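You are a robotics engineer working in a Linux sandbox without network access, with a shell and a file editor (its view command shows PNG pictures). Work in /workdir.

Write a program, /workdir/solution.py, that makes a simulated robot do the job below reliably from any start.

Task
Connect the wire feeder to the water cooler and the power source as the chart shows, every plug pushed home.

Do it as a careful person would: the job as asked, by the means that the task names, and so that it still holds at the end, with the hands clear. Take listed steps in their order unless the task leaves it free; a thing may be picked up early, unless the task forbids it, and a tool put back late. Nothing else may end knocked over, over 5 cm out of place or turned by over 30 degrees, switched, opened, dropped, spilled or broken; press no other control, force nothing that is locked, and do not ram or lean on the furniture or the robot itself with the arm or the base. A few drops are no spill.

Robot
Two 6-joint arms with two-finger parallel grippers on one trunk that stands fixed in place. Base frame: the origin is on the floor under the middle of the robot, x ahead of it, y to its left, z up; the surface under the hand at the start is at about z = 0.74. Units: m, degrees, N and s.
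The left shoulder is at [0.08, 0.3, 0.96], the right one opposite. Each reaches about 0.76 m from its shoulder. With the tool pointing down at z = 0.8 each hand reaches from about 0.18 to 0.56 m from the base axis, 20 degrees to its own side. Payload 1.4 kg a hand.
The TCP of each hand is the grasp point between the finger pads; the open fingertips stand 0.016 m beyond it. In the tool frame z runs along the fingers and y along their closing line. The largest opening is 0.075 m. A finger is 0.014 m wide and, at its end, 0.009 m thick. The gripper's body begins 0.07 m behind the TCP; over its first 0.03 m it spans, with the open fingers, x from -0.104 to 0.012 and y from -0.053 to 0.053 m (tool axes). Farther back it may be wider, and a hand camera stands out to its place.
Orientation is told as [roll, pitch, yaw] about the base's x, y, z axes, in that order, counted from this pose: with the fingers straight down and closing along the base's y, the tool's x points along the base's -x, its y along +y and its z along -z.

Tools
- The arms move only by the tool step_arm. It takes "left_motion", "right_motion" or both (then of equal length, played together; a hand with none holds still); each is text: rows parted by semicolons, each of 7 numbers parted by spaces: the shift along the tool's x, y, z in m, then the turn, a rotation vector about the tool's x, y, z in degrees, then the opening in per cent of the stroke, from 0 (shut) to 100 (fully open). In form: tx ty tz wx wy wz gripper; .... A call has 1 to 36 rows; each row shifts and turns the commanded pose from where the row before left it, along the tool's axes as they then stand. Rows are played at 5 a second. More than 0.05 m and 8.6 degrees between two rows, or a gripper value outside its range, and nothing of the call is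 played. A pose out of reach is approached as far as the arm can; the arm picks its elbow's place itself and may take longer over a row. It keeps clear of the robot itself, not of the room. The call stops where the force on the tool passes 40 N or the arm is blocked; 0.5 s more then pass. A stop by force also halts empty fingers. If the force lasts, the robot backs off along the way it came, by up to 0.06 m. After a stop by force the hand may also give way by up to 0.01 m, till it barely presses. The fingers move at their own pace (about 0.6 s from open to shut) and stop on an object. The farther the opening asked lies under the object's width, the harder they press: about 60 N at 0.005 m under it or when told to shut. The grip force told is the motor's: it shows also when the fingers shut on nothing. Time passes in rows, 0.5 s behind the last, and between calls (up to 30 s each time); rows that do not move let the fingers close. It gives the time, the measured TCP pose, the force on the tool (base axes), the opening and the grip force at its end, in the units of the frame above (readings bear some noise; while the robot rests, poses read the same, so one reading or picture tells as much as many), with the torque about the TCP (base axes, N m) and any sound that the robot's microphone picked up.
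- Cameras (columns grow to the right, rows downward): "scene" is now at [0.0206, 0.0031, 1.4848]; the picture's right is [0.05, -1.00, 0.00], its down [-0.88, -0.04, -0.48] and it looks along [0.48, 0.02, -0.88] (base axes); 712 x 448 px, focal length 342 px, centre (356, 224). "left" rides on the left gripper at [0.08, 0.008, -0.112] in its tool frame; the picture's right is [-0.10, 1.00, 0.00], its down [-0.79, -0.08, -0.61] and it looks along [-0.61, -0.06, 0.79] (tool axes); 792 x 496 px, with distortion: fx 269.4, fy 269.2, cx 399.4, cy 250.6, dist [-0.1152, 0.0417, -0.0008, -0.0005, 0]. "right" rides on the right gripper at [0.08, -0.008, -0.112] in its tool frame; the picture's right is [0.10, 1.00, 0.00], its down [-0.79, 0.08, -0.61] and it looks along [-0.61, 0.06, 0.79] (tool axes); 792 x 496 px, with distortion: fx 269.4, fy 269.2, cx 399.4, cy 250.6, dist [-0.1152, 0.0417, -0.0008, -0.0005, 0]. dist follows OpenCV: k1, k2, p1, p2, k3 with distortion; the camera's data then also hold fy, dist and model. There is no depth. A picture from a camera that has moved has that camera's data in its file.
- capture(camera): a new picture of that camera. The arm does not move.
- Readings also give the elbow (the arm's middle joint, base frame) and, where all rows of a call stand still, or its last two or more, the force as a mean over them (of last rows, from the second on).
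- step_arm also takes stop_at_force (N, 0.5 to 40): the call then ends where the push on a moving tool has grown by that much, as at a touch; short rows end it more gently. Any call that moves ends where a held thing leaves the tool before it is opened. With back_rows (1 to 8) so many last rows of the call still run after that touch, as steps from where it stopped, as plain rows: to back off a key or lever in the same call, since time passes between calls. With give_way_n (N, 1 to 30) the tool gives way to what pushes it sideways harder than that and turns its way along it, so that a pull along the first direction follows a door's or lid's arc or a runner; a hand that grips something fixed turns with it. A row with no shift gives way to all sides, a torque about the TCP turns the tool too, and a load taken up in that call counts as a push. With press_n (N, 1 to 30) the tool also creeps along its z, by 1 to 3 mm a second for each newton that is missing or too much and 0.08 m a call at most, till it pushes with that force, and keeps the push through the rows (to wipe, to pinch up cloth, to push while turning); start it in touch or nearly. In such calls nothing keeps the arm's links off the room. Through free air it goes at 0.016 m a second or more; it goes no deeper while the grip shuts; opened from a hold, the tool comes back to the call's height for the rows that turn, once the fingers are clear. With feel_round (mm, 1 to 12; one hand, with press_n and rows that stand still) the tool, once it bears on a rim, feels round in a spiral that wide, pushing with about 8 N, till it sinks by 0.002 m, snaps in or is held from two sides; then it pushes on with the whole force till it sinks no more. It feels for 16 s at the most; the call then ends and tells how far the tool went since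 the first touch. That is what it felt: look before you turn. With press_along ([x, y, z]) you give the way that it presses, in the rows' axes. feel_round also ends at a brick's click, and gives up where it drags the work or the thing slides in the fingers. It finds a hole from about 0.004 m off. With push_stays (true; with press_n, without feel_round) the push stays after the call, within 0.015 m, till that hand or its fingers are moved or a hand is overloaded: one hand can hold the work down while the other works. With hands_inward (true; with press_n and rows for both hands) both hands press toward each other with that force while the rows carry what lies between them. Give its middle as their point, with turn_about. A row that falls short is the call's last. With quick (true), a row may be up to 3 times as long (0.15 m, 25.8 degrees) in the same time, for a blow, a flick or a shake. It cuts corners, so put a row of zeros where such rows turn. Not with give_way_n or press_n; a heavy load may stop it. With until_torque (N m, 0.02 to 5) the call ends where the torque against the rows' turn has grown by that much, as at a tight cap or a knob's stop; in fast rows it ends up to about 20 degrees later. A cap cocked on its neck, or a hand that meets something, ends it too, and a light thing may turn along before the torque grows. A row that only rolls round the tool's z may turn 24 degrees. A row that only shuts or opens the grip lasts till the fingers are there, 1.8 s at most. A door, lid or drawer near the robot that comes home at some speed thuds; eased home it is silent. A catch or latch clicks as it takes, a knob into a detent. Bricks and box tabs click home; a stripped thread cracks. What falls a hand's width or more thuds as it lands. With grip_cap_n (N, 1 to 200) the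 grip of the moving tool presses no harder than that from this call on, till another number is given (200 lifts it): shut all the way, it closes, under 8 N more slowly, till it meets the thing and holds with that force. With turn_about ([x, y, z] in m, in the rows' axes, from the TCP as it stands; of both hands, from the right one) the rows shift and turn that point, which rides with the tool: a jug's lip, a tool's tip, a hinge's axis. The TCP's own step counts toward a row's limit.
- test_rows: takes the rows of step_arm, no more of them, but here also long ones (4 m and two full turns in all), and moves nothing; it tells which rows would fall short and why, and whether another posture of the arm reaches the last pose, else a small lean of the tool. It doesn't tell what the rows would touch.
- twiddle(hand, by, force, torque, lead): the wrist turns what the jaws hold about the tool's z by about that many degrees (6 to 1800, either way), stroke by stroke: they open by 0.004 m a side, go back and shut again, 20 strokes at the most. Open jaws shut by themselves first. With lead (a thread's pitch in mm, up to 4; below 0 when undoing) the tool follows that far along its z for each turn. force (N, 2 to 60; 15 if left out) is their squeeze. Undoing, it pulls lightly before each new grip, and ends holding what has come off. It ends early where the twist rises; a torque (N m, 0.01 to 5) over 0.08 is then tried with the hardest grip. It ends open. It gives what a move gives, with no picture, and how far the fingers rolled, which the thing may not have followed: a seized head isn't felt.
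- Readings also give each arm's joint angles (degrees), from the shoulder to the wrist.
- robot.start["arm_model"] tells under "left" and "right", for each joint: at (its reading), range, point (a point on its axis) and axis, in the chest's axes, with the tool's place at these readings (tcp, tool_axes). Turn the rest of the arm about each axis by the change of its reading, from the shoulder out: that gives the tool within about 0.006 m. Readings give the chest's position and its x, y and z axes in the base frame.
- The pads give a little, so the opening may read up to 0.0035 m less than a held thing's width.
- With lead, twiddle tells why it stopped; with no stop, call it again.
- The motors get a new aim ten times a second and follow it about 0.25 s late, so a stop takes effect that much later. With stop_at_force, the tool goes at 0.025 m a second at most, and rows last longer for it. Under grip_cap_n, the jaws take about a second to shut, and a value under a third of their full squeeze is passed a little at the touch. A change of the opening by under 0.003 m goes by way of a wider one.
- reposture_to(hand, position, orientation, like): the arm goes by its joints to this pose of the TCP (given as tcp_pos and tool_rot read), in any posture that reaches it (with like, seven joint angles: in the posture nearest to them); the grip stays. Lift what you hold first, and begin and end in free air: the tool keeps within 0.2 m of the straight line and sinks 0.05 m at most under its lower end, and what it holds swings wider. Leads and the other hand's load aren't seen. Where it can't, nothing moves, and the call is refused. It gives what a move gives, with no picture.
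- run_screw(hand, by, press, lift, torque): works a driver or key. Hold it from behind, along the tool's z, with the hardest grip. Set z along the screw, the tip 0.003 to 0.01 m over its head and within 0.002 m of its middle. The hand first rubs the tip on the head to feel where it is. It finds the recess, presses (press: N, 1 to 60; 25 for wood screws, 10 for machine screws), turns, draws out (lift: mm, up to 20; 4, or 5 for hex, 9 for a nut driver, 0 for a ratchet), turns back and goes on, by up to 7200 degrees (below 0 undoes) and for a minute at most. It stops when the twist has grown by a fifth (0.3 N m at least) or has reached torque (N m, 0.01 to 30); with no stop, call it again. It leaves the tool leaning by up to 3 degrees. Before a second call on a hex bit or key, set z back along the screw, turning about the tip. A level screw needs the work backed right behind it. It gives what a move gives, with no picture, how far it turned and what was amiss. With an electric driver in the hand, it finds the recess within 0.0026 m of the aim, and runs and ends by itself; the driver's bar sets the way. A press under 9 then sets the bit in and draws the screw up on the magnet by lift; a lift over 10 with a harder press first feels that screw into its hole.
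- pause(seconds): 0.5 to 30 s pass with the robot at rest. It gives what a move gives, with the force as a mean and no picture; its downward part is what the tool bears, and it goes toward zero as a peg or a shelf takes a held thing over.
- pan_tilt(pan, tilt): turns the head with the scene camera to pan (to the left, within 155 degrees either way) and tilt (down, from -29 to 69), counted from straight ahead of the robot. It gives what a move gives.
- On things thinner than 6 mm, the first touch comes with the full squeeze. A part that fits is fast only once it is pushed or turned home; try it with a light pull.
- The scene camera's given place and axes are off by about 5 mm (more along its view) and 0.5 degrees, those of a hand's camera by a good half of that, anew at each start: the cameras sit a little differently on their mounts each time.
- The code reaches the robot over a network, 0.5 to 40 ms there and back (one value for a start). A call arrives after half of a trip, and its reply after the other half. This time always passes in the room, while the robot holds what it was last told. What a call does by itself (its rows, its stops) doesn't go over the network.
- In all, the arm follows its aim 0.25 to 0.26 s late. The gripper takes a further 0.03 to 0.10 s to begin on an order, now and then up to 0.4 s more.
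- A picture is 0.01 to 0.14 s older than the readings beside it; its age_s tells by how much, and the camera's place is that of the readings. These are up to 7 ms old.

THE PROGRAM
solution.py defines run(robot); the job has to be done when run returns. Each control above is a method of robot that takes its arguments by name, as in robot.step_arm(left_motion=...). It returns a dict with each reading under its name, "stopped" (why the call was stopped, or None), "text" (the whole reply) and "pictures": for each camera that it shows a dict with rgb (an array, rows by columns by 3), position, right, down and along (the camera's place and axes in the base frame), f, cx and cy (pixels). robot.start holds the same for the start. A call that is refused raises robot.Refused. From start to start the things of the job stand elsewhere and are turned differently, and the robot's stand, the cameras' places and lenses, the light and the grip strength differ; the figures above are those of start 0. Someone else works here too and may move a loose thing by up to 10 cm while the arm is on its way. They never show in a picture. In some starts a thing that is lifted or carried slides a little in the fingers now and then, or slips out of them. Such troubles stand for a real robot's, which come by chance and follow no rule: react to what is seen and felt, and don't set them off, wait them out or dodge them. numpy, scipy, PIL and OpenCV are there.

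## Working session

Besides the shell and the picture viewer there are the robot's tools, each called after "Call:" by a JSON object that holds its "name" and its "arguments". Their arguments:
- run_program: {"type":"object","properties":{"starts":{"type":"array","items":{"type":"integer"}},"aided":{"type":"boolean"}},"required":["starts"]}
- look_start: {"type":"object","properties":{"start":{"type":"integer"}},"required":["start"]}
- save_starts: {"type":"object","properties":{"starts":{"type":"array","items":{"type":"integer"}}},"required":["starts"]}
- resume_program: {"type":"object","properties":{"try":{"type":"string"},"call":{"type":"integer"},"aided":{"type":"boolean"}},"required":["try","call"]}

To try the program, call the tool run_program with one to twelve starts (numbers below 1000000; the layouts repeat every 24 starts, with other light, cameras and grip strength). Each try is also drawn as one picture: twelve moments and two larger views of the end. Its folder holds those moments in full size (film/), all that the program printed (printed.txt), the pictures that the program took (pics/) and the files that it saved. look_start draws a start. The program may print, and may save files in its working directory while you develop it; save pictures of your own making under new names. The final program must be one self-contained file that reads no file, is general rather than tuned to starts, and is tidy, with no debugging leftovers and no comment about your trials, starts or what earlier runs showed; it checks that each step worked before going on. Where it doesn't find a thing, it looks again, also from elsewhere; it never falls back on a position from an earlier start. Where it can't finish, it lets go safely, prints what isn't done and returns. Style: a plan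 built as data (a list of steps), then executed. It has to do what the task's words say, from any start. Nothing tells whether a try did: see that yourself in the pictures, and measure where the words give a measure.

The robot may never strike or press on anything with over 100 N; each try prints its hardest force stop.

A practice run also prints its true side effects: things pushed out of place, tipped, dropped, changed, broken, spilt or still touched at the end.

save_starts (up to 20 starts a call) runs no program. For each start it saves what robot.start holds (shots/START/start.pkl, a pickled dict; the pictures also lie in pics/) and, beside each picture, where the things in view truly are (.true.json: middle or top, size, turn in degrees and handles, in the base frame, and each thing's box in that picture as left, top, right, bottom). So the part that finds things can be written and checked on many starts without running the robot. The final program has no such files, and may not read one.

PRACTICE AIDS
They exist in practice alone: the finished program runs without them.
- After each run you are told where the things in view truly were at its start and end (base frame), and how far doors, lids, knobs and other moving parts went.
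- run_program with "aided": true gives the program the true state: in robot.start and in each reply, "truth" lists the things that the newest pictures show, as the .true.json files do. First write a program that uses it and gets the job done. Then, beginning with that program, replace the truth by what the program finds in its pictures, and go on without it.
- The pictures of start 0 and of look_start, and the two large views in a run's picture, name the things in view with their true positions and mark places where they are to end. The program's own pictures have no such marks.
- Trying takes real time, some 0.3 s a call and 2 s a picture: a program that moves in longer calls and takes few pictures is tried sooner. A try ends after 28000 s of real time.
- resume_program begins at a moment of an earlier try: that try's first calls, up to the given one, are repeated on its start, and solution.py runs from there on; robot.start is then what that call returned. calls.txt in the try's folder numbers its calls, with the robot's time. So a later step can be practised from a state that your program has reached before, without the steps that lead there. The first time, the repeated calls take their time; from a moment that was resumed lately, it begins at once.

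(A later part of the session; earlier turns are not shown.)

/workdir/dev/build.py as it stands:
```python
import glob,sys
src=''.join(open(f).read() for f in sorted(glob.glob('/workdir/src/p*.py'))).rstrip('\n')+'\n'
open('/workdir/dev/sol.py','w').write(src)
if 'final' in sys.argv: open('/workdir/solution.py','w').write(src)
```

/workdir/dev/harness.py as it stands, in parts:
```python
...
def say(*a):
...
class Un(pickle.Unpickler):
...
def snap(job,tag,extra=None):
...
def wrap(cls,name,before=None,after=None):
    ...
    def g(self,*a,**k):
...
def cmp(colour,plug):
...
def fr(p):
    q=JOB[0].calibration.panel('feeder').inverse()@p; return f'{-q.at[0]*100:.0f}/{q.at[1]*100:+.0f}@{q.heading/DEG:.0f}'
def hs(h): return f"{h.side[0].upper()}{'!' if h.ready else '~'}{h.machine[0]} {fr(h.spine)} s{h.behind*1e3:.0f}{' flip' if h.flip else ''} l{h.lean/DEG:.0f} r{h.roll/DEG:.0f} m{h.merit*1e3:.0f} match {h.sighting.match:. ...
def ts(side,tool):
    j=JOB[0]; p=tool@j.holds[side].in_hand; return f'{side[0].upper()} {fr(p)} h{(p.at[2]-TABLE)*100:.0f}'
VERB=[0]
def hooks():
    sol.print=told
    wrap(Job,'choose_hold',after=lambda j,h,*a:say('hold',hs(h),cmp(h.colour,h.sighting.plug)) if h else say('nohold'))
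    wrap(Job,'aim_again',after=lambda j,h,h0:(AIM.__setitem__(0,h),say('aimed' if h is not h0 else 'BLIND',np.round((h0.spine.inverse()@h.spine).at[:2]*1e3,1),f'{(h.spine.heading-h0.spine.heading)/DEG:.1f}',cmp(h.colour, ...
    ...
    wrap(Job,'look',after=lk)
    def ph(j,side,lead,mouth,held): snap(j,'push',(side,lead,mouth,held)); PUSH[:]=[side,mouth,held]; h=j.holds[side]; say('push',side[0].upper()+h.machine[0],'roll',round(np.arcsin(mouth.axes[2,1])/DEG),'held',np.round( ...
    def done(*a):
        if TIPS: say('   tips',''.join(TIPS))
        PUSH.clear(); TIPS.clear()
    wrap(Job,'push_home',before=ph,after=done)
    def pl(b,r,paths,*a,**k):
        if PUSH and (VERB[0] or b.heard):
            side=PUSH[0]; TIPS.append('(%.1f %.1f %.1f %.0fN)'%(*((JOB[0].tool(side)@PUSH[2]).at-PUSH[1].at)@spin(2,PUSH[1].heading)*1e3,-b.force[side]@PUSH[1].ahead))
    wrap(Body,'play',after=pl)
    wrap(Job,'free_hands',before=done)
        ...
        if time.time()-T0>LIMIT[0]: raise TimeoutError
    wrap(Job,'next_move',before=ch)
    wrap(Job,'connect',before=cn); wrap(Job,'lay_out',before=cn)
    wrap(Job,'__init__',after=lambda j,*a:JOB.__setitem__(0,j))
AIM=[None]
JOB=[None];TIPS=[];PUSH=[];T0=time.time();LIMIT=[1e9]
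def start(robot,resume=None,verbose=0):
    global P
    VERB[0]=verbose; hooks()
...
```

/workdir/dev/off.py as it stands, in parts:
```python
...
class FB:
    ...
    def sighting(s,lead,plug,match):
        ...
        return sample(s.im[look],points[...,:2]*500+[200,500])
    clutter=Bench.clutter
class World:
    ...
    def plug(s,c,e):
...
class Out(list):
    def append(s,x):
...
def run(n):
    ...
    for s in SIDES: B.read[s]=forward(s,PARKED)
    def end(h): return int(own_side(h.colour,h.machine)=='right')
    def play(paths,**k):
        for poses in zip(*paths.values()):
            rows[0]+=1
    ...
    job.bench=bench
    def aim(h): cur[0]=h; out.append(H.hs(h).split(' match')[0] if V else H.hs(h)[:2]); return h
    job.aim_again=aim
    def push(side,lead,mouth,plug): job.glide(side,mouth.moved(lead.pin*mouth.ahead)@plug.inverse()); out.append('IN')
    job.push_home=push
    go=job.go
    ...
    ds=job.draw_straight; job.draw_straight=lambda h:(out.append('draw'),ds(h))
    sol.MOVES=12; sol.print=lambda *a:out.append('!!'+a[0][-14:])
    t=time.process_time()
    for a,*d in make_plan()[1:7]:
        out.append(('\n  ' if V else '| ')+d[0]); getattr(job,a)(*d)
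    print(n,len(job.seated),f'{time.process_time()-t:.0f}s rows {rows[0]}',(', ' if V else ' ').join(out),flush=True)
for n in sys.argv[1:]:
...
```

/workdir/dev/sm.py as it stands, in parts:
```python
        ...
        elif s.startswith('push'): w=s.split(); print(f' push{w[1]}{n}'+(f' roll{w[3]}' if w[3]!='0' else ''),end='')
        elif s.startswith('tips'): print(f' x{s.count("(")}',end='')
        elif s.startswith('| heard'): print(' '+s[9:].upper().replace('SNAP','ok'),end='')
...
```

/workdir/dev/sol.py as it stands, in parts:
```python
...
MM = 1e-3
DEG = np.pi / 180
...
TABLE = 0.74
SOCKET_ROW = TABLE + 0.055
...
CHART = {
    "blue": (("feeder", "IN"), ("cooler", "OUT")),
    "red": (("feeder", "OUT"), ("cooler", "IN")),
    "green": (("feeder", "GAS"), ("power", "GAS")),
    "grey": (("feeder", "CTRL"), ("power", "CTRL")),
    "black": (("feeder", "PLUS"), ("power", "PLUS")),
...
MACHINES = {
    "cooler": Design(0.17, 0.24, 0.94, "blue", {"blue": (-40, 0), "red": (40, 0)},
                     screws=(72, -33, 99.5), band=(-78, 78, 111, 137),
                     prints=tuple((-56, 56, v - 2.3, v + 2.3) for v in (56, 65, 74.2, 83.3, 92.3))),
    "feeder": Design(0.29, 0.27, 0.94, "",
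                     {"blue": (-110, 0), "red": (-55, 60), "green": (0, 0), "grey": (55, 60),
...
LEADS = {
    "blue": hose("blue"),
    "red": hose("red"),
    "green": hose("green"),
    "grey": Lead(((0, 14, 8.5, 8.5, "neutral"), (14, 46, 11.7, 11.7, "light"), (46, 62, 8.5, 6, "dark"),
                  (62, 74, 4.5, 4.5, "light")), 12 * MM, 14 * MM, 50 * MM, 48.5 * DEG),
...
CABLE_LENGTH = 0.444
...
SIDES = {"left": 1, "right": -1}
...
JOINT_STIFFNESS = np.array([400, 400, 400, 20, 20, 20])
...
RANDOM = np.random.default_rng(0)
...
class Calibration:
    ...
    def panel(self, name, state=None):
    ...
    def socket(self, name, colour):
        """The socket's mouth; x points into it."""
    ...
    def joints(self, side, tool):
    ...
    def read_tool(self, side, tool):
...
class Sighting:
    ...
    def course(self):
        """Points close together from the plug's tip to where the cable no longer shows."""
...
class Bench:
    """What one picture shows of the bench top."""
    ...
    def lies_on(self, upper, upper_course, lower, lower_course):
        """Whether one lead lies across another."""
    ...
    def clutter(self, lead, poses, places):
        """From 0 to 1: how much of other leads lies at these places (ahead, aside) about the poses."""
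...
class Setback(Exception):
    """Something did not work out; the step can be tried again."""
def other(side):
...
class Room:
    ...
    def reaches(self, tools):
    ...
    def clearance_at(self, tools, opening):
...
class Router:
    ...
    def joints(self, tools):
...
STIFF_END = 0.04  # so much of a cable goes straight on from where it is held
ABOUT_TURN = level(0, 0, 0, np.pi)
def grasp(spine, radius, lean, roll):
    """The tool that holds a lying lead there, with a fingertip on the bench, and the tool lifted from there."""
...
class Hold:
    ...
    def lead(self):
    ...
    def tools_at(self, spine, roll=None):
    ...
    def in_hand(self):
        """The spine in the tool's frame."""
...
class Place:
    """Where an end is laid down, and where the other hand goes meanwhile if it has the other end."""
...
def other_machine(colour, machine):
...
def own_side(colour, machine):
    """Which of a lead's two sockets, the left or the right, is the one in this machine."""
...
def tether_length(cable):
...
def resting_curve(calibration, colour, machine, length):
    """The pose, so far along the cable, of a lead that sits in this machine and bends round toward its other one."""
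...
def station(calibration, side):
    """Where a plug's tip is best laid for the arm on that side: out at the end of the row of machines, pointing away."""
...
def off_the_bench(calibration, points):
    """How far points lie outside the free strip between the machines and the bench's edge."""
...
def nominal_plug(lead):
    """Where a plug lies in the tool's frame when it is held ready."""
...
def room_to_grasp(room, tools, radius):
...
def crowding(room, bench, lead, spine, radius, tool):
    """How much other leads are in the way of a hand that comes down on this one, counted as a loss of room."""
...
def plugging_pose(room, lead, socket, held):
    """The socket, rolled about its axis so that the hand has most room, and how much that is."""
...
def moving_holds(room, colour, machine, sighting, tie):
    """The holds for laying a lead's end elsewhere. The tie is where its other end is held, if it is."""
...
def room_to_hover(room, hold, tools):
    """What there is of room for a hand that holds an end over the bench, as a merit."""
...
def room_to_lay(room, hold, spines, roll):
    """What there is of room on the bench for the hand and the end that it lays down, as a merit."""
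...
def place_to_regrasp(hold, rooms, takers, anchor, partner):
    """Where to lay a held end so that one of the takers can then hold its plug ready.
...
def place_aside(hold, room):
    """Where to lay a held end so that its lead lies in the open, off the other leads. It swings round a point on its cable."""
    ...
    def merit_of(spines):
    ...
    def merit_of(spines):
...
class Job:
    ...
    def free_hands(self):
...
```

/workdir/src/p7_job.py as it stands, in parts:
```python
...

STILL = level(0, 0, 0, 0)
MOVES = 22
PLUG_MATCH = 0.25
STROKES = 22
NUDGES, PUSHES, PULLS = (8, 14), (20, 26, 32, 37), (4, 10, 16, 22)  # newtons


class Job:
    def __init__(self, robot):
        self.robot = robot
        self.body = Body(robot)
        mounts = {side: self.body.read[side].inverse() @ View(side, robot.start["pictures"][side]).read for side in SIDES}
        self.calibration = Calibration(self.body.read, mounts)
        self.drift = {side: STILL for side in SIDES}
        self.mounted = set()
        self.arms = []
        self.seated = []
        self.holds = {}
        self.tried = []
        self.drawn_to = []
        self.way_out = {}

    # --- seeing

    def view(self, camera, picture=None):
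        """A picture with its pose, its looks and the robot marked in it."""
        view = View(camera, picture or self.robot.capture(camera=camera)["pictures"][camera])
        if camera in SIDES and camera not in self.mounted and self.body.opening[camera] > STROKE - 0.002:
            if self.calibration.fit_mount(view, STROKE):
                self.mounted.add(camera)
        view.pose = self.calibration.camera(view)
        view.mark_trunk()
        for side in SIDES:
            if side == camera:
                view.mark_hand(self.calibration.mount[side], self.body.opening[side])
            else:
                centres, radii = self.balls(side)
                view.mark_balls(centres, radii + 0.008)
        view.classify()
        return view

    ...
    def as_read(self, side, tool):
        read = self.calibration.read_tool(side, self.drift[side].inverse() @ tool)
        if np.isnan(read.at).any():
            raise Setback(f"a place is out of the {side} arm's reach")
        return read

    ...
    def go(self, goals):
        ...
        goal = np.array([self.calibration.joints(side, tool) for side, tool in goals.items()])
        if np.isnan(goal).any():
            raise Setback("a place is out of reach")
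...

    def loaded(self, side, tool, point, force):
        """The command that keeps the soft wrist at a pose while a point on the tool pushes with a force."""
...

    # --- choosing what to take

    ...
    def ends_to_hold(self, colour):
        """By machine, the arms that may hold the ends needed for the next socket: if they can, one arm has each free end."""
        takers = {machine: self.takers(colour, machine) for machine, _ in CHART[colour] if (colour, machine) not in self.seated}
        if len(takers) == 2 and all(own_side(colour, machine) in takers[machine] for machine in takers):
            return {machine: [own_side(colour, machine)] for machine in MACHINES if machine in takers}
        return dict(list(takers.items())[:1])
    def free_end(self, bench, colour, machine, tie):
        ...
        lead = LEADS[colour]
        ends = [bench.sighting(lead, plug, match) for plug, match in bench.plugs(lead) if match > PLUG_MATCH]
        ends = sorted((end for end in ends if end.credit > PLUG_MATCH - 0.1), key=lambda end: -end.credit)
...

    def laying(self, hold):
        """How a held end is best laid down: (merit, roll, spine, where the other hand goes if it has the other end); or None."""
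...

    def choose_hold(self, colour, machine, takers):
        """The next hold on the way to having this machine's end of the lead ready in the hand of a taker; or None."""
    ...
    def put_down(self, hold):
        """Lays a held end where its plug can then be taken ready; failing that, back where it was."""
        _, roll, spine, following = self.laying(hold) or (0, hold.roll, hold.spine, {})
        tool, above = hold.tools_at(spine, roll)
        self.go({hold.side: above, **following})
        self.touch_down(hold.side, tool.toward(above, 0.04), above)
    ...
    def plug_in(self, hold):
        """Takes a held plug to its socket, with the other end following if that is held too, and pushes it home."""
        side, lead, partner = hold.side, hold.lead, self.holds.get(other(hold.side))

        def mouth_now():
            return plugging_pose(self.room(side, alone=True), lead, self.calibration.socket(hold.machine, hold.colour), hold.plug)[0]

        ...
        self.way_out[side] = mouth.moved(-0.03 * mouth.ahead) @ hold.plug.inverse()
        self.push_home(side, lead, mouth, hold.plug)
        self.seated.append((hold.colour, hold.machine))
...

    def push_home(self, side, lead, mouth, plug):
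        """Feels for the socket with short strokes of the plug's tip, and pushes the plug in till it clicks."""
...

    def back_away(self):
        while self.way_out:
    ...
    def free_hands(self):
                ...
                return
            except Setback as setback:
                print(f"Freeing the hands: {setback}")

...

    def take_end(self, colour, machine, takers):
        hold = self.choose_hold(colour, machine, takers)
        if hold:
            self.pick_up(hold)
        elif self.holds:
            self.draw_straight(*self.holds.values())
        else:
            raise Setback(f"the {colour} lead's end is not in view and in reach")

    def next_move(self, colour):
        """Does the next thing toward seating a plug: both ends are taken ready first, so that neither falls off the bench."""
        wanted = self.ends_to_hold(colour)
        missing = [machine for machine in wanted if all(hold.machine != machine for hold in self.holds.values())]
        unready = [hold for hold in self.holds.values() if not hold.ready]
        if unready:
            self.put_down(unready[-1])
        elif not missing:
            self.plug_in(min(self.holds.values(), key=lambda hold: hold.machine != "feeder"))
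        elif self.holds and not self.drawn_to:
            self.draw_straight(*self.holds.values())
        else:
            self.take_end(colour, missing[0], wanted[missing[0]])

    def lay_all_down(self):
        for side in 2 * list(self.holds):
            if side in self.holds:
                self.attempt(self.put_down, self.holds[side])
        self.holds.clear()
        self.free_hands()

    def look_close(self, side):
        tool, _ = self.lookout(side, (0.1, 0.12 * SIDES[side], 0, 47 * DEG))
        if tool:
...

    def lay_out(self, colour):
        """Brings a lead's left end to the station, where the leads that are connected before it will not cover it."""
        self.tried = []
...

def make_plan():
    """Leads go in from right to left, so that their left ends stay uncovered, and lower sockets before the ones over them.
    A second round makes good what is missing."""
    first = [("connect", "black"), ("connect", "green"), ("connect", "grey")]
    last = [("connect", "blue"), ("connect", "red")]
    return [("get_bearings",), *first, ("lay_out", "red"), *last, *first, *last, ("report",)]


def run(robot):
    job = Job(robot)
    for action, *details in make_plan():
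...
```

```bash
cd /workdir; python3 - <<'E'
p='src/p7_job.py'
s=open(p).read()
def sub(a,b):
    global s
    assert s.count(a)==1,(a,s.count(a)); s=s.replace(a,b)
def cut(a,b,new):
    global s
    i=s.index(a); j=s.index(b,i); s=s[:i]+new+s[j:]
cut('STILL = level','class Job:','''STILL = level(0, 0, 0, 0)
MOVES, DRAWS, SHIFTS, STROKES = 24, 3, 5, 14
FLEX = 0.0003  # how far an arm bends, unknown to its readings, for each newton
PUSHES = ((7, 0.0006), (13, 0.0015), (20, 0.003), (26, 0.003), (31, 0.003), (35, 0.003))  # newtons, and the depth they must reach
PULLS = (4, 10, 16, 22)
INWARD = np.array([MM, 0, 0])
WIGGLE = 2 * DEG * np.array([(1, 0), (0, 1), (-1, 0), (0, -1), (0, 0)])


class Push:
    """Feels for a socket with a held plug, and pushes it home. Places are those of its tip in the socket's frame."""

    def __init__(self, job, side, mouth, plug):
        self.job, self.body, self.side, self.mouth, self.plug = job, job.body, side, mouth, plug
        self.frame = level(*mouth.at, mouth.heading)
        self.likeliest = MM * np.array([0, 0.5 + 0.7 * SIDES[side], 0.5])
        self.wind_up = np.zeros(3)
        self.lag = STILL

    @property
    def tip(self):
        return (self.frame.inverse() @ self.job.tool(self.side) @ self.plug).at

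    @property
    def clicked(self):
        return "snap" in self.body.heard

    def tool_at(self, place, tilt=(0, 0)):
        return self.mouth.moved(self.frame.axes @ place).nudged([0, 0, 0, 0, *tilt]) @ self.plug.inverse()

    def command(self, place, force=0, tilt=(0, 0)):
        """What keeps the soft wrist at a place while the tip bears on with a force."""
        q = backward(self.side, self.job.as_read(self.side, self.tool_at(place + self.wind_up, tilt)))
        tips = forward(self.side, q + 1e-5 * np.vstack([np.zeros(6), np.eye(6)])).points([self.plug.at])[:, 0]
        torque = (tips[1:] - tips[0]) / 1e-5 @ self.mouth.ahead * force
        return forward(self.side, q + torque / JOINT_STIFFNESS) @ self.lag

    def play(self, *commands):
        self.body.play({self.side: commands}, pace=0.2)

    def run_up(self, place):
        """Draws back and comes slowly up to a place, so that the joints' friction always acts the same way."""
        back = np.r_[place[0] - 0.005, self.tip[1:]]
        self.play(self.command(back), *(self.command(place - short * INWARD) for short in (8, 8, 6.5, 5, 3.5, 2, 1, 0)))
        self.wind_up += 0.7 * (place - self.tip)

    def find_rim(self):
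        """Touches the socket beside its hole. Returns how deep that is."""
        beside = self.likeliest + [0, -0.007 * SIDES[self.side], 0.002]
        self.job.settle(self.side, self.tool_at(beside - 16 * INWARD))
        self.lag = self.body.read[self.side].inverse() @ self.body.aim[self.side]
        self.run_up(beside - 8 * INWARD)
        for depth in range(-5, 10, 2):
            self.play(self.command(beside + (depth - 1) * INWARD), self.command(beside + depth * INWARD))
            if self.tip[0] < (depth - 2.3) * MM:
                break
        force = PUSHES[0][0]
        self.play(self.command(self.tip + INWARD, force / 2), self.command(self.tip + 2 * INWARD, force))
        return self.tip[0] - FLEX * force

    def drive(self, rim):
        """Pushes ever harder, as long as the plug seems to be in the hole, till it clicks. Returns how deep it has gone."""
        entry = self.tip
        depth = entry[0] - rim
        for force, least in PUSHES:
            last = -1
            while last + 0.001 < depth < 0.035 and not self.clicked:
                place = self.tip + 2 * INWARD + 0.25 * (entry - self.tip) * [0, 1, 1]
                rising = [self.command(place - INWARD, force - 3)] if last < 0 else []
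                self.play(*rising, *(self.command(place, force, tilt) for tilt in (WIGGLE if force > 30 else WIGGLE[-1:])))
                last, depth = depth, self.tip[0] - FLEX * force - rim
            if depth < least:
                break
        return depth

    def run(self):
        rim = self.find_rim()
        spots = MM * grid([0], np.arange(-8, 8.1, 0.5), np.arange(-8, 8.1, 0.5))
        chance = (1 + np.square((spots - self.likeliest) / 0.005).sum(1)) ** -2
        for _ in range(STROKES):
            aim = spots[np.argmax(chance)] + [rim, 0, 0.0007]
            self.run_up(aim - 3 * INWARD)
            self.play(*(self.command(aim + depth * INWARD) for depth in (-2, -1, 0, 1)))
            touch = self.tip
            depth = self.drive(rim)
            if self.clicked:
                return self.play(self.command(np.r_[rim + depth, touch[1:]]))
            if depth > PUSHES[-1][1]:
                for pull in PULLS:
                    if self.tip[0] > rim:
                        self.play(self.command(self.tip - 6 * INWARD, -pull))
                raise Setback("the plug did not click home")
            apart = np.square(spots - touch)[:, 1:].sum(1)
            chance *= 1 - 0.95 * np.exp(-apart / 0.002 ** 2)
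            chance *= 1 - 0.5 * np.exp(-np.square(spots + [0, 0, 0.0007] - aim)[:, 1:].sum(1) / 0.001 ** 2)
            if depth > PUSHES[0][1]:
                chance *= 0.2 + np.exp(-apart / 0.003 ** 2)
        raise Setback("the plug did not find the socket")


''')
cut('    def loaded(self','    # --- choosing what','')
cut('    def push_home(','    def back_away','')
sub('self.push_home(side, lead, mouth, hold.plug)','Push(self, side, mouth, hold.plug).run()')
sub('''        if np.isnan(read.at).any():
            raise Setback(f"a place is out of the {side} arm's reach")
        return read''','''        return read''')
sub('''        read = self.calibration.read_tool(side, self.drift[side].inverse() @ tool)
        return read''','''        return self.calibration.read_tool(side, self.drift[side].inverse() @ tool)''')
sub('if np.isnan(goal).any():','if overstretched(goal).any():')
sub('''        """By machine, the arms that may hold the ends needed for the next socket: if they can, one arm has each free end."""''',
'''        """By machine, the arms that may hold the ends needed for the next socket: if they can, one arm has each free end.

        The first end is that by which the lead can be drawn out from under the last one that was connected.
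        """''')
sub('''            return {machine: [own_side(colour, machine)] for machine in MACHINES if machine in takers}''',
'''            order = list(MACHINES)[::-1 if any(machine == "cooler" for _, machine in self.seated) else 1]
            return {machine: [own_side(colour, machine)] for machine in order if machine in takers}''')
cut('        ends = [bench.sighting(lead, plug, match)','        if tie:','        ends = bench.ends(lead)\n')
cut('    def laying(','    def choose_hold','''    def place_for(self, hold):
        rooms = {side: self.room(side, alone=True) for side in SIDES}
        if not hold.machine:
            return place_aside(hold, rooms[hold.side])
        takers = self.ends_to_hold(hold.colour).get(hold.machine) or [hold.side]
        return place_to_regrasp(hold, rooms, takers, self.anchor(hold.colour), self.holds.get(other(hold.side)))

    def best_hold(self, holds):
        """The best of the holds, shunning those like one that has been tried; or None. A moving hold is judged by its place too."""
        def merit(hold):
            alike = sum((tried.side, tried.ready) == (hold.side, hold.ready) and np.linalg.norm(tried.spine.at - hold.spine.at) < 0.025
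                        for tried in self.tried)
            return hold.merit - 0.008 * alike ** 2 - (alike > 2)

        best, best_merit, kinds = None, -0.3, set()
        for hold in sorted(holds, key=merit, reverse=True):
            kind = hold.side, hold.ready, hold.flip, hold.lean, id(hold.sighting)
            if kind not in kinds and merit(hold) > best_merit:
                kinds.add(kind)
                loss = 0 if hold.ready else max(0.02 - self.place_for(hold).merit, 0) / 2
                if merit(hold) - loss > best_merit:
                    best, best_merit = hold, merit(hold) - loss
        return best

''')
sub('''        """Lays a held end where its plug can then be taken ready; failing that, back where it was."""
        _, roll, spine, following = self.laying(hold) or (0, hold.roll, hold.spine, {})
        tool, above = hold.tools_at(spine, roll)
        self.go({hold.side: above, **following})''','''        """Lays a held end in the best place for it; failing that, back where it was."""
        place = self.place_for(hold)
        if place.merit < -0.5:
            place = Place(hold.spine, hold.roll, 0)
        tool, above = hold.tools_at(place.spine, place.roll)
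        self.go({hold.side: above, **place.trailing})''')
sub('''        side, lead, partner = hold.side, hold.lead, self.holds.get(other(hold.side))''','''        side, partner = hold.side, self.holds.get(other(hold.side))''')
sub('plugging_pose(self.room(side, alone=True), lead, self.calibration.socket(hold.machine, hold.colour), hold.plug)[0]','plugging_pose(self.room(side, alone=True), hold.lead, self.calibration.socket(hold.machine, hold.colour), hold.plug)[0]')
cut('    def take_end(','    def next_move','''    def take_end(self, colour, machine, takers):
        """Picks up the end for this machine. If it cannot be had, the lead is drawn out or laid differently."""
        hold = self.choose_hold(colour, machine, takers)
        if hold:
            self.pick_up(hold)
        elif self.holds and len(self.drawn_to) < DRAWS:
            self.draw_straight(*self.holds.values())
        elif self.anchor(colour):
            raise Setback(f"the {colour} lead's free end is not in view and in reach")
        else:
            self.lay_all_down()
            self.drawn_to = []
            bench = self.bench("scene")
            ends = [self.free_end(bench, colour, name, None) for name in (machine, other_machine(colour, machine))]
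            self.take_aside(colour, [[end] for end in ends if end], self.courses(bench))

    def courses(self, bench):
        """By colour, points along each lead that lies loose in view."""
        ends = {colour: bench.ends(lead)[:2] for colour, lead in LEADS.items() if not self.anchor(colour)}
        return {colour: np.vstack([end.course for end in ends[colour]]) for colour in ends if ends[colour]}

    def take_aside(self, colour, choices, courses, covered=None):
        """Picks a lead up, by the first choice of ends that allows it, to lay it off the others, above all off one that it covers."""
        shunned = [(course, 0.07 if name == covered else 0.02) for name, course in courses.items() if name != colour]
        for ends in choices:
            hold = self.best_hold([replace(hold, shunned=shunned) for end in ends for side in self.arms
                                   for hold in moving_holds(self.room(side), colour, None, end, None)])
            if hold:
                return self.pick_up(hold)
        raise Setback(f"the {colour} lead is not in view and in reach")

''')
sub('''    def lay_out(self, colour):''','''    def uncover(self, colour):
        """Moves aside the leads that lie across this one, which would otherwise be carried along with it."""
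        self.tried = []
        for _ in range(0 if self.anchor(colour) else SHIFTS):
            bench = self.bench("scene")
            courses = self.courses(bench)
            riders = [name for name in courses if name != colour and colour in courses
                      and bench.lies_on(LEADS[name], courses[name], LEADS[colour], courses[colour])]
            if not riders:
                break
            self.attempt(self.take_aside, riders[0], [bench.ends(LEADS[riders[0]])[:2]], courses, colour)
            self.lay_all_down()

    def lay_out(self, colour):''')
sub('''        """Brings a lead's left end to the station, where the leads that are connected before it will not cover it."""''','''        """Draws a lead to the left, out from under those on the right, so that it can later be drawn off over them."""''')
sub('''        except Setback as setback:
            print(f"Setback: {setback}")''','''        except (Setback, ValueError) as setback:
            print(f"Setback: {setback}")''')
cut('def make_plan','def run(robot)','''def make_plan():
    """The leads go in from right to left, and lower sockets before the ones over them. A second round makes good what is missing."""
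    def steps(action, *colours):
        return [step for colour in colours for step in (("uncover", colour), (action, colour))]

    right, left = steps("connect", "black", "green", "grey"), steps("connect", "blue", "red")
    return [("get_bearings",), *right, *steps("lay_out", "red"), *left, *right, *left, ("report",)]


''')
open(p,'w').write(s)

p='dev/harness.py'; s=open(p).read()
cut("    def ph(j,side","    def done(","    def ph(p):\n        j=p.job; side,mouth,held=p.side,p.mouth,p.plug; h=j.holds[side]; snap(j,'push',(side,h.lead,mouth,held)); PUSH[:]=[side,mouth,held]; say('push',side[0].upper()+h.machine[0],'roll',round(np.arcsin(mouth.axes[2,1])/DEG),'held',np.round((nominal_plug(h.lead).inverse()@held).at*1e3,1),cmp(h.colour,j.tool(side)@held))\n")
sub("wrap(Job,'push_home',before=ph,after=done)","wrap(Push,'run',before=ph,after=done); wrap(Push,'find_rim',after=lambda p,r:TIPS.append(' rim %.1f'%(r*1e3))); wrap(Push,'drive',before=lambda p,r:TIPS.append(' [%.1f %.1f %.1f:'%((p.tip[0]-r)*1e3,*p.tip[1:]*1e3)),after=lambda p,d,r:TIPS.append(' =%.1f]'%(d*1e3)))")
cut("        if PUSH and (VERB[0]","    wrap(Body,'play'","        if PUSH and TIPS and TIPS[-1][-1] in ':)':\n            side=PUSH[0]; TIPS.append('(%.1f %.1f %.1f %.0fN)'%(*((JOB[0].tool(side)@PUSH[2]).at-PUSH[1].at)@spin(2,PUSH[1].heading)*1e3,-b.force[side]@PUSH[1].ahead))\n")
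sub("{h.machine[0]} {fr(h.spine)}","{h.machine[0] if h.machine else '*'+h.colour} {fr(h.spine)}")
sub("    wrap(Job,'choose_hold',after=lambda j,h,*a:say('hold',hs(h),cmp(h.colour,h.sighting.plug)) if h else say('nohold'))","    wrap(Job,'choose_hold',after=lambda j,h,*a:h or say('nohold')); wrap(Job,'pick_up',before=lambda j,h:say('hold',hs(h),cmp(h.colour,h.sighting.plug)))")
sub("f'{side[0].upper()} {fr(p)} h{(p.at[2]-TABLE)*100:.0f}'","f'{side[0].upper()} {fr(p)} h{(p.at[2]-TABLE)*100:.0f}'+(f' dip{-np.arcsin(p.ahead[2])/DEG:.0f}' if p.ahead[2]<-0.1 else '')")
sub("    wrap(Job,'next_move',before=ch)","    wrap(Job,'next_move',before=ch)\n    def att(j,action,*a):\n        def g(*a):\n            try: action(*a)\n            except ValueError: traceback.print_exc(file=LOG[0]); raise\n        return oatt(j,g,*a)\n    oatt=Job.attempt; Job.attempt=att")
open(p,'w').write(s)
p='dev/sm.py'; s=open(p).read(); sub('''s.count("(")''','''s.count("[")'''); open(p,'w').write(s)
p='dev/off.py'; s=open(p).read()
sub("    clutter=Bench.clutter","    clutter=Bench.clutter; ends=Bench.ends\n    def lies_on(s,u,uc,l,lc):\n        k=lambda x:[c for c in LEADS if LEADS[c] is x][0]\n        return distances(uc[:,:2],lc[:,:2]).min()<0.004 and list(CHART).index(k(u))<2<=list(CHART).index(k(l))")
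sub("    def end(h): return int(own_side(h.colour,h.machine)=='right')","    def end(h):\n        if not hasattr(h.sighting,'e'): h.sighting.e=int(np.linalg.norm(W.rope[h.colour][0]-h.sighting.plug.at[:2])>0.02)\n        return h.sighting.e")
sub("    def aim(h): cur[0]=h;","    def aim(h): end(h); cur[0]=h;")
sub("    def push(side,lead,mouth,plug): job.glide(side,mouth.moved(lead.pin*mouth.ahead)@plug.inverse()); out.append('IN')\n    job.push_home=push","    def push(p): job.glide(p.side,p.tool_at(job.holds[p.side].lead.pin*INWARD/MM)); out.append('IN')\n    Push.run=push")
sub("make_plan()[1:7]:\n        out.append(('\\n  ' if V else '| ')+d[0]);","make_plan()[1:13]:\n        if a!='uncover': out.append(('\\n  ' if V else '| ')+d[0])\n       ")
open(p,'w').write(s)
E
python3 dev/build.py; (OMP_NUM_THREADS=1 timeout 550 python3 dev/off.py -v 7 > /tmp/a.txt 2>&1 & OMP_NUM_THREADS=1 timeout 550 python3 dev/off.py -v 5 > /tmp/b.txt 2>&1; wait); cat /tmp/a.txt /tmp/b.txt
```

```text
[3] 
  black, [9] L~f 26/+20@93 s34 l20 r0 m2, [9] >L 22/+49@90 h8, [10] L!f 22/+47@90 s62 l46 r0 m14, [10] draw, [11] >L 22/+50@90 h7, [17] R~p 25/-1@-88 s34 flip l20 r0 m2, [18] >R 23/-52@-105 h8 L 11/-5@75 h7 dip30, [20] R!p 22/-48@-105 s62 l46 r0 m10, [20] >L 9/-11@0 h6 R 24/-46@-90 h7, [21] IN, [21] >R 8/-35@5 h6, [21] IN, [21] 
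  green, [29] L~f 12/+9@100 s28 l-20 r0 m2, [30] >L 22/+37@90 h7, [31] L!f 22/+36@90 s53 l47 r0 m14, [31] draw, [31] >L 22/+52@90 h7, [38] R~p 16/+15@-70 s128 flip l40 r0 m-4, [39] >R 23/-8@-90 h7 L 23/+28@90 h7, [47] R~p 23/-16@-90 s44 flip l0 r0 m0, [49] >R 21/-47@-105 h7 L 10/-5@75 h7 dip30, [59] R!p 21/-45@-105 s53 l47 r-7 m-0, [59] >L 8/+0@0 h6 R 20/-32@-70 h7, [60] IN, [60] >R 9/-23@5 h6, [61] IN, [61] 
  grey, [71] L~f 20/+10@93 s28 l0 r0 m2, [72] >L 22/+43@90 h8, [73] L!f 22/+42@90 s50 l48 r7 m12, [74] draw, [74] >L 22/+52@90 h7, [82] R~p 20/+3@-87 s28 flip l0 r0 m3, [84] >R 19/-42@-100 h8 L 11/+3@80 h7 dip30, [99] R!p 19/-39@-100 s50 l48 r-15 m-3, [100] >L 8/-6@0 h12 R 24/-38@-80 h7, [101] IN, [101] >R 8/-29@5 h13, [101] IN, [101] 
  red, [102] L!c 17/+27@95 s53 l47 r7 m12, [104] >L 22/+49@90 h7, [104] 
  blue, [105] L!c 13/+43@99 s53 l47 r-7 m12, [105] draw, [106] >L 22/+52@90 h7, [113] R~f 7/+8@-81 s28 flip l40 r-15 m-2, [115] >R 23/-18@-90 h7 L 23/+28@90 h7, [128] R~f 23/-6@-90 s140 flip l0 r0 m-3, [130] >R 23/-11@-95 h7 L 20/+24@85 h7, [145] R~f 24/-21@-95 s28 l-20 r0 m-6, [146] >R 19/-42@-100 h7 L 11/-1@80 h7 dip30, [164] R~f 19/-43@-100 s28 l40 r0 m1, [166] >R 19/-40@-100 h7 L 11/+1@80 h7 dip30, [184] R~f 19/-40@-100 s36 l40 r0 m-0, [187] >R 25/-47@-110 h7 L 10/-8@70 h7 dip30, [192] >L 16/+49@90 h7, [195] 
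  red, [196] L!c 22/+50@90 s53 l47 r0 m14, [196] draw, [197] >L 22/+52@90 h7, [204] R~f 16/+14@-85 s116 flip l20 r-15 m-6, [207] >R 23/-10@-95 h7 L 20/+28@85 h7, [219] R~f 24/-17@-95 s28 flip l-20 r-30 m-6, [220] >R 19/-44@-100 h7 L 11/-1@80 h7 dip30, [236] R~f 19/-43@-100 s28 l-20 r0 m2, [238] >R 19/-40@-100 h7 L 11/+1@80 h7 dip30, [253] R~f 19/-40@-100 s36 l40 r0 m-0, [255] >R 25/-47@-110 h7 L 10/-8@70 h7 dip30, [258] R!f 24/-47@-110 s53 l47 r-7 m9, [258] >R 8/+6@0 h12 L 24/+38@100 h7, [262] IN, [263] >L 21/+38@90 h7, 7 7 261s rows 1189 
[2] 
  black, [6] L~f 24/+20@90 s34 flip l-20 r0 m2, [7] >L 22/+52@90 h8, [7] L!f 22/+48@90 s62 l46 r0 m14, [8] draw, [8] >L 22/+50@90 h7, [15] R~p 24/-1@-90 s34 flip l0 r0 m2, [16] >R 23/-34@-105 h8 L 11/+13@75 h7 dip30, [17] R!p 22/-30@-105 s62 l46 r-22 m4, [18] >L 9/-11@0 h6 R 24/-46@-90 h7, [18] IN, [18] >R 10/-30@-16 h7, [18] IN, [53] L~*blue 6/-4@-86 s140 l20 r15 m-7, [55] >L 10/-5@-94 h7, [55] 
  green, [57] L~f 4/+13@81 s92 flip l0 r30 m-8, [58] >L 22/+47@90 h7, [60] L!f 22/+49@90 s53 l47 r0 m14, [60] draw, [60] >L 22/+50@90 h7, [68] R~p 6/+6@-85 s28 flip l0 r-15 m-1, [70] >R 23/-18@-95 h7 L 19/+26@85 h7 dip30, [81] R~p 22/-11@-95 s92 flip l-20 r0 m-1, [83] >R 23/-16@-100 h7 L 17/+22@80 h7 dip30, [97] R~p 24/-20@-100 s44 flip l40 r0 m-4, [99] >R 23/-19@-100 h7 L 16/+23@80 h7 dip30, [111] R~p 21/-8@-100 s140 flip l0 r0 m-3, [112] >R 21/-7@-95 h7 L 18/+26@85 h7 dip30, [114] >L 22/+44@90 h7, [114] 
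  grey, [124] L~f 20/+10@95 s28 flip l-20 r0 m-16, [125] >L 18/+53@100 h8, [126] L!f 18/+50@100 s50 l48 r7 m12, [127] draw, [127] >L 22/+52@90 h7, [134] R~p 19/+4@-88 s28 flip l0 r0 m-15, [136] >R 23/-22@-100 h8 L 15/+23@80 h7 dip30, [147] R~p 23/-20@-100 s36 flip l0 r0 m-2, [149] >R 23/-20@-105 h8 L 11/+25@75 h7 dip15, [159] R~p 20/-9@-105 s134 flip l0 r0 m-3, [161] >R 23/-8@-95 h7 L 20/+27@85 h6 dip30, [173] R~p 23/-11@-95 s86 flip l0 r0 m-0, [175] >R 21/-13@-100 h7 L 14/+28@80 h7 dip15, [177] >L 14/+48@90 h8, [177] 
  red, [187] L~c 18/+33@91 s28 flip l-20 r0 m-8, [188] >L 18/+53@90 h7, [189] 
  blue, [200] L~c 9/+31@94 s28 l20 r-15 m-2, [201] >L 10/+51@90 h7, [202] L!c 10/+49@90 s53 l47 r0 m14, [202] draw, [203] >L 22/+50@90 h7, [210] R~f 7/+10@-89 s28 flip l0 r-15 m-1, [212] >R 23/-20@-105 h7 L 12/+23@75 h7 dip15, [223] R~f 23/-19@-105 s28 flip l0 r0 m-2, [225] >R 15/-22@-95 h7 L 11/+22@85 h7 dip30, [233] R~f 15/-21@-95 s28 flip l0 r0 m3, [235] >R 23/-20@-105 h7 L 12/+23@75 h7 dip15, [245] R~f 20/-9@-105 s128 flip l0 r0 m-2, [246] >R 21/-26@-110 h7 L 10/+6@70 h7 dip30, [248] >L 8/+48@90 h7, [249] 
  red, [250] L!c 18/+49@90 s53 l47 r0 m14, [250] draw, [250] >L 22/+50@90 h7, [256] R~f 17/+9@-89 s80 flip l-20 r0 m-5, [257] >R 21/-15@-105 h7 L 11/+24@75 h7 dip15, [267] R~f 20/-9@-105 s128 flip l0 r0 m-2, [268] >R 21/-26@-110 h7 L 10/+6@70 h7 dip30, [269] R!f 24/-32@-110 s53 l47 r-15 m5, [270] >R 8/+6@0 h13 L 22/+38@80 h7, [271] IN, [271] >L 8/+22@-1 h6, [271] IN, 5 4 269s rows 1175 
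```

```bash
cd /workdir; cat > dev/ed.py <<'E'
import glob
class Ed:
    def __init__(s,p): s.p=p if '/' in p else glob.glob(f'/workdir/src/{p}_*.py')[0]; s.s=open(s.p).read()
    def sub(s,a,b):
        assert s.s.count(a)==1,(a,s.s.count(a)); s.s=s.s.replace(a,b); s.save()
    def cut(s,a,b,new):
        i=s.s.index(a); j=s.s.index(b,i) if b else len(s.s); s.s=s.s[:i]+new+s.s[j:]; s.save()
    def save(s): open(s.p,'w').write(s.s)
E
python3 - <<'E'
import sys; sys.path.insert(0,'dev'); from ed import Ed
e=Ed('p5')
e.sub('''    def reaches(self, tools):
        return self.leeway(self.calibration.joints(self.side, tools)) > 0.002
''','''    def reaches(self, tools):
        return self.leeway(self.calibration.joints(self.side, tools)) > 0.002

    def least_turn(self, angles, tools_at):
        """For many tool poses that depend on an angle: the smallest that lets the arm reach at ease, and its merit."""
        angles = np.array(angles) * DEG
        leeway = np.array([self.leeway(self.calibration.joints(self.side, tools_at(angle))) for angle in angles])
        merit = np.where(leeway > 0.002, np.minimum(leeway - 0.014, 0), -1) - 0.012 * np.abs(angles)[:, None]
        return angles[merit.argmax(0)], merit.max(0)
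''')
e=Ed('p6')
e.cut('def trailing_pose','def place_aside','''def dipped(spines, dip):
    return spines @ Pose(np.zeros(3), spin(1, dip))


def trailing_pose(hold, partner, spines, dip):
    """The partner's tool, with its plug dipped, when the cable runs straight to it from an end that is laid down.

    A bent cable would spring straight when that end is let go, and might throw it off the bench.
    """
    cable = hold.cable + partner.cable - CABLE_LENGTH
    outlet = dipped(hold.outlet(spines) @ level(cable - 0.026 - 0.03 * dip, 0, 0.065, 0), dip) @ ABOUT_TURN
    return outlet @ partner.outlet(partner.in_hand).inverse()


def place_to_regrasp(hold, rooms, takers, anchor, partner):
    """Where to lay a held end so that one of the takers can then hold its plug ready.

    That is near its station or, if the lead's other plug sits in its socket (the anchor), near its resting curve.
    """
    lead, room, bench = hold.lead, rooms[hold.side], hold.sighting.bench
    calibration = room.calibration
    wanted = station(calibration, own_side(hold.colour, hold.machine)) @ level(-hold.behind, 0, 0, 0)
    if anchor:
        wanted = resting_curve(calibration, hold.colour, other_machine(hold.colour, hold.machine), hold.cable - 0.02)
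    dx, dy, swing = grid(np.arange(-0.3, 0.081, 0.02), np.arange(-0.16, 0.161, 0.02), np.arange(-6, 7) * (5 if partner else 10) * DEG).T
    spines = wanted @ level(dx, dy, TABLE + hold.radius - wanted.at[2], swing)
    plugs = spines @ level(min(hold.behind, 0.2), 0, 0, 0)
    grips = plugs @ level(-lead.hold_at, 0, 0, 0)
    roll, ease = room.least_turn((0, -20, 20), lambda roll: hold.tools_at(spines, roll)[0])
    merit = (-(0.015 if partner else 0.06) * np.abs(dx) - 0.04 * np.abs(dy) - 0.012 * np.abs(swing) + ease
             - 0.4 * (off_the_bench(calibration, plugs.at) + off_the_bench(calibration, spines.at))
             - 0.3 * (0.03 - np.linalg.norm(spines.at - hold.spine.at, axis=1)).clip(0)
             + 0.3 * (distances(grips.points(grid(np.arange(-0.14, 0.061, 0.04), [0], [0.01])), room.loops).min((1, 2)) - 0.04).clip(max=0))
    if anchor:
        ties = [outlet.points([(STIFF_END, 0, 0)])[..., 0, :] for outlet in (hold.outlet(spines), anchor)]
        merit -= np.linalg.norm(ties[0] - ties[1], axis=-1) > tether_length(hold.cable)
    if partner:
        dip, ease = rooms[partner.side].least_turn((0, 15, 30), lambda dip: trailing_pose(hold, partner, spines, dip))
        merit += ease
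    keep = np.argsort(0.012 * RANDOM.uniform(size=len(merit)) - merit)[:400]
    spines, plugs, grips, roll = spines[keep], plugs[keep], grips[keep], roll[keep]
    tools = grasp(grips, lead.radius, lead.lean, 0.0)
    merit = (merit[keep] + room_to_lay(room, hold, spines, roll) - crowding(room, bench, lead, grips, lead.radius, tools[0])
             + np.max([room_to_grasp(rooms[side], tools, lead.radius).clip(-0.03) for side in takers], 0)
             - 0.02 * bench.clutter(lead, plugs, grid(np.arange(-0.16, 0.01, 0.02), np.arange(-0.03, 0.031, 0.006))))
    trailing = {partner.side: trailing_pose(hold, partner, spines, dip[keep])} if partner else {}
    for side, tools in trailing.items():
        merit += room_to_hover(rooms[side], partner, tools) - 0.03
    best = np.argmax(merit)
    return Place(spines[best], roll[best], merit[best], {side: tools[best] for side, tools in trailing.items()})


''')
e.cut('    pull, swing, roll = (grid','    reach = np','    pull, swing = grid(np.arange(0, 0.21, 0.025), np.arange(-40, 41, 2) * DEG).T\n')
e.cut('    merit = (room_to_lay(room, hold, spines, roll) - 0.012 * np.abs(roll) - 0.01','             - 0.03 * np.abs(lane','''    roll, ease = room.least_turn((0, -20, 20), lambda roll: hold.tools_at(spines, roll)[0])
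    merit = (ease + room_to_lay(room, hold, spines, roll) - 0.01 * np.abs(swing) - 0.03 * pull
''')
e.sub("np.linspace(0, 1, 60)","np.linspace(0, 1, 50)")
e.sub("distances(swung[..., :2], course[:, :2])","distances(swung[..., :2], course[::2, :2])")
e.cut('def hovering_pose','    merit = merit_of(spines)','''def shortfall(room, hold):
    """By how much a hand with this hold falls short of carrying its end along the bench, from the middle to the station."""
    way, feeder = SIDES[hold.side], room.calibration.panel("feeder")
    back, aside, heading, dip = grid((0.14, 0.2), np.arange(-0.1, 0.58, 0.02), np.array([75, 90, 105]) * DEG, np.array([-20, 0, 20]) * DEG).T
    tools = dipped(feeder @ level(-back, way * aside, 0.02, way * heading), dip) @ hold.in_hand.inverse()
    tips = aside[room.clearance_at(tools, 2 * hold.radius) > 0.008] + hold.behind
    farthest = way * (feeder.inverse() @ station(room.calibration, hold.side)).at[1]
    return max(tips.min(initial=0.5) - 0.06, 0) + max(farthest - tips.max(initial=0), 0)


def hovering_pose(room, hold, merit_of, dips=(0,)):
    """The tool pose over the bench, clear of everything, whose spine has the highest merit; or None."""
    calibration = room.calibration
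    back, left, height, heading, dip = grid(np.arange(0.1, 0.29, 0.02), np.arange(-0.66, 0.61, 0.02), (0.07, 0.1, 0.13, 0.16),
                                            np.arange(-120, 121, 10) * DEG, dips).T
    spines = dipped(calibration.panel("feeder") @ level(-back, left, TABLE + height - SOCKET_ROW, heading), dip)
''')
e.sub("merit_of(spines) - 0.1 * height","merit_of(spines) - 0.1 * height - 0.005 * np.abs(dip)")
e.sub("[:1500]","[:1000]")
e.sub('''for place in shunned)

    return hovering_pose(room, hold, merit_of)''','''for place in shunned)

    return hovering_pose(room, hold, merit_of, (0, -20 * DEG))''')

e=Ed('p7')
e.cut('    def place_for(','    def best_hold','''    def place_for(self, hold, alone=False):
        rooms = {side: self.room(side, alone=True) for side in SIDES}
        if not hold.machine:
            return place_aside(hold, rooms[hold.side])
        takers = self.ends_to_hold(hold.colour).get(hold.machine) or [hold.side]
        return place_to_regrasp(hold, rooms, takers, self.anchor(hold.colour), None if alone else self.holds.get(other(hold.side)))

    def drawback(self, hold):
        """What a hold loses by the move that has to follow it."""
        if hold.machine and self.drawing and not self.holds:
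            return 0.15 * shortfall(self.room(hold.side, alone=True), hold)
        return 0 if hold.ready else max(0.02 - self.place_for(hold).merit, 0) / 2

''')
e.sub("; or None. A moving hold is judged by its place too.","; or None.")
e.sub("loss = 0 if hold.ready else max(0.02 - self.place_for(hold).merit, 0) / 2","loss = self.drawback(hold)")
e.sub("        self.drawn_to = []\n        self.way_out","        self.drawn_to = []\n        self.drawing = False\n        self.laid = None\n        self.way_out")
e.sub('''        del self.holds[hold.side]

    def draw_straight''','''        self.laid = self.holds.pop(hold.side).machine

    def draw_straight''')
e.cut('    def next_move','    def lay_all_down','''    def regrasp(self, unready):
        """Lays down an end that is not held ready: first that on the side where the hanging leads reach farthest, because
        a hand that holds its plug ready cannot follow so far. If it hinders, it lets go too."""
        loops = self.room("left").loops[:, 1]
        hold = max(unready, key=lambda hold: (SIDES[hold.side] * loops).max() - 0.01 * SIDES[hold.side])
        partner = self.holds.get(other(hold.side))
        if partner and self.place_for(hold).merit < self.place_for(hold, alone=True).merit - 0.025:
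            self.put_down(partner)
            self.free_hands()
        if hold.side in self.holds:
            self.put_down(hold)

    def next_move(self, colour):
        """Does the next thing toward seating a plug: both ends are taken ready first, so that neither falls off the bench."""
        wanted = self.ends_to_hold(colour)
        missing = [machine for machine in wanted if all(hold.machine != machine for hold in self.holds.values())]
        unready = [hold for hold in self.holds.values() if not hold.ready]
        self.drawing = len(wanted) == 2 and not self.drawn_to
        if self.holds and self.drawing:
            self.draw_straight(*self.holds.values())
        elif missing:
            machine = self.laid if self.laid in missing and not self.drawing else missing[0]
            self.take_end(colour, machine, wanted[machine])
        elif unready:
            self.regrasp(unready)
        elif self.holds:
            self.plug_in(min(self.holds.values(), key=lambda hold: hold.machine != "feeder"))

''')
e.sub('''        self.tried = []
        for _ in range(3):
            if not self.holds:''','''        self.tried, self.drawing = [], False
        for _ in range(0 if self.anchor(colour) else 3):
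            if not self.holds:''')
e.sub('''        self.tried, self.drawn_to = [], []
        for _ in range(MOVES)''','''        self.tried, self.drawn_to, self.laid = [], [], None
        for _ in range(MOVES)''')
E
sed -i 's/sol.MOVES=12/sol.MOVES=16/' dev/off.py
python3 dev/build.py; (OMP_NUM_THREADS=1 timeout 550 python3 dev/off.py -v 7 > /tmp/a.txt 2>&1 & OMP_NUM_THREADS=1 timeout 550 python3 dev/off.py -v 5 > /tmp/b.txt 2>&1; wait); cat /tmp/a.txt /tmp/b.txt | sed -E 's/\[[0-9]+\] //g; s/ r0//g; s/ h7//g; s/ s(53|50|62) l4.//g'
```

```text
  black, L~f 26/+20@93 s34 flip l0 m2, draw, >L 22/+52@110, R~p 25/-2@-87 s34 flip l0 m2, >R 23/-48@-90 h8 L 23/+5@90 h8, R!p 23/-44@-90 m14, >L 24/+37@105 h8 R 12/-9@-75 dip30, L!f 23/+33@105 m14, >L 9/-11@0 h6 R 24/-46@-90, IN, >R 8/-35@5 h6, IN, 
  green, R~f 12/+8@100 s36 l20 m2, draw, >R 20/-48@-90, Traceback (most recent call last):
  File "/workdir/dev/off.py", line 98, in <module>
    if n!='-v': run(int(n))
                ~~~^^^^^^^^
  File "/workdir/dev/off.py", line 95, in run
    getattr(job,a)(*d)
    ~~~~~~~~~~~~~~^^^^
  File "/workdir/dev/sol.py", line 2125, in connect
    self.attempt(self.next_move, colour)
    ~~~~~~~~~~~~^^^^^^^^^^^^^^^^^^^^^^^^
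  File "/workdir/dev/sol.py", line 2009, in attempt
    action(*details)
    ~~~~~~^^^^^^^^^^
  File "/workdir/dev/sol.py", line 2067, in next_move
    self.take_end(colour, machine, wanted[machine])
    ~~~~~~~~~~~~~^^^^^^^^^^^^^^^^^^^^^^^^^^^^^^^^^^
  File "/workdir/dev/sol.py", line 2016, in take_end
    hold = self.choose_hold(colour, machine, takers)
  File "/workdir/dev/sol.py", line 1885, in choose_hold
    holds += [hold for side in takers for hold in ready_holds(rooms[side], colour, machine, end)]
                                                              ~~~~~^^^^^^
KeyError: 'right'

  black, L~f 24/+20@90 s34 flip l0 m2, draw, >L 22/+52@90, R~p 24/-2@-90 s34 flip l0 m2, >R 21/-36@-90 h8 L 21/+17@90 h8, R!p 21/-32@-90 m14, >R 21/-43@-90 h8 L 21/+5@90 h8, >L 22/+48@90 h8, L!f 22/+44@90 m14, R~p 21/-1@-89 s106 flip l0 m-10, >L 22/+47@90 h8 R 22/+7@-90 h8, >R 21/-41@-100, R!p 22/-44@-100 m14, L~f 22/+1@91 s106 flip l0 m-1, >R 19/-45@-85 h8 L 23/-5@95 h8, >L 22/+45@90, L!f 22/+48@90 m14, R~p 22/+3@-90 s106 flip l0 m-1, >L 22/+43@90 h8 R 22/+3@-90 h8, >R 21/-41@-100, R!p 22/-44@-100 m14, >R 19/-43@-80 h8, L~*blue 6/-4@-86 s140 l20 r15 m-7, >L 11/-3@-96, 
  green, L~f 4/+13@81 s92 flip l0 r30 m-8, draw, >L 22/+46@90, R~p 6/+5@-85 s28 flip l-20 r-15 m-2, >R 11/-34@-85 L 15/+8@95, R!p 11/-31@-85 m9, >R 23/-46@-85 L 26/-8@95, >L 22/+47@90, L!f 22/+49@90 m14, R~p 25/+0@-93 s28 flip l0 m3, >L 22/+44@90 R 22/+0@-90, >R 13/-52@-110, R!p 12/-49@-110 m14, L~f 20/-2@99 s28 flip l0 m-15, >R 23/-52@-85 L 27/-8@95, >L 22/+47@90, L!f 22/+43@90 m14, R~p 26/-6@-93 s28 flip l0 m3, >L 22/+48@90 R 22/+4@-90, >R 13/-52@-110, R!p 12/-49@-110 m14, >R 23/-44@-80, 
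  grey, L~f 19/+4@95 s86 flip l0 m-13, draw, >L 22/+48@90, R~p 20/+12@-86 s122 flip l0 m-2, >R 11/-25@-75 L 20/+8@105, R!p 9/-31@-75 r7 m8, >R 11/-50@-90 h8 L 11/-12@90 h8 dip30, >L 22/+47@90, L!f 22/+50@90 r7 m12, R~p 14/+1@-80 s28 flip l0 m-1, >L 22/+44@90 h8 R 22/-1@-90 h8, >R 13/-52@-110 h8, R!p 12/-49@-110 r-7 m12, L~f 20/-1@98 s28 flip l0 m-11, >R 11/-30@-90 h8 L 11/+15@90 h8, >L 22/+47@90 h8, L!f 22/+44@90 r-7 m12, R~p 11/-3@-89 s36 flip l-20 m1, >L 22/+48@90 h8 R 22/+4@-90 h8, >R 11/-52@-100 h8, R!p 11/-49@-100 r7 m12, >R 7/-50@-90 h8, 
  red, L~c 18/+33@91 s28 flip l-20 m2, >L 22/+53@90, 
  blue, L~c 9/+31@94 s28 flip l0 r15 m-1, draw, >L 22/+52@90, R~f 8/+5@-101 s28 flip l0 r-15 m-1, >R 11/-26@-80 L 19/+21@100, R!f 11/-23@-80 m14, >R 15/-46@-80 L 23/-2@100, >L 14/+47@90, L!c 14/+43@90 m14, R~f 20/+6@-98 s140 flip l0 m-12, >L 16/+46@90 R 16/+14@-90, >R 11/-23@-80, R!f 9/-31@-80 m13, L~c 14/+5@97 s164 flip l0 m-7, >R 11/-24@-80 L 16/+6@100, >L 16/+39@90, L!c 16/+49@90 m14, R~f 15/+0@-83 s28 flip l0 m-15, >L 14/+44@90 R 14/+0@-90, >R 16/-54@-120, R!f 14/-51@-120 m14, >R 15/-44@-80, 
  red, L~c 22/+51@90 s36 flip l-20 m2, draw, >L 22/+52@90, R~f 17/+3@-89 s28 flip l0 m3, >R 17/-38@-90 L 17/+9@90, R!f 17/-35@-90 m9, >R 9/-30@-80 L 17/+13@100, >L 18/+52@90, L!c 18/+49@90 m14, R~f 14/+0@-81 s28 flip l0 m3, >L 22/+48@90 R 22/+4@-90, >R 20/-56@-140, R!f 17/-54@-140 m14, L~c 18/-23@96 s188 flip l40 m-12, >R 23/-50@-90 L 23/-22@90, >L 22/+35@90, L!c 22/+47@90 m14, R~f 23/-0@-91 s44 flip l0 m2, >L 22/+42@90 R 22/-0@-90, >R 11/-53@-110, R!f 11/-51@-110 m14, >R 23/-52@-80, 5 0 147s rows 2288 
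```

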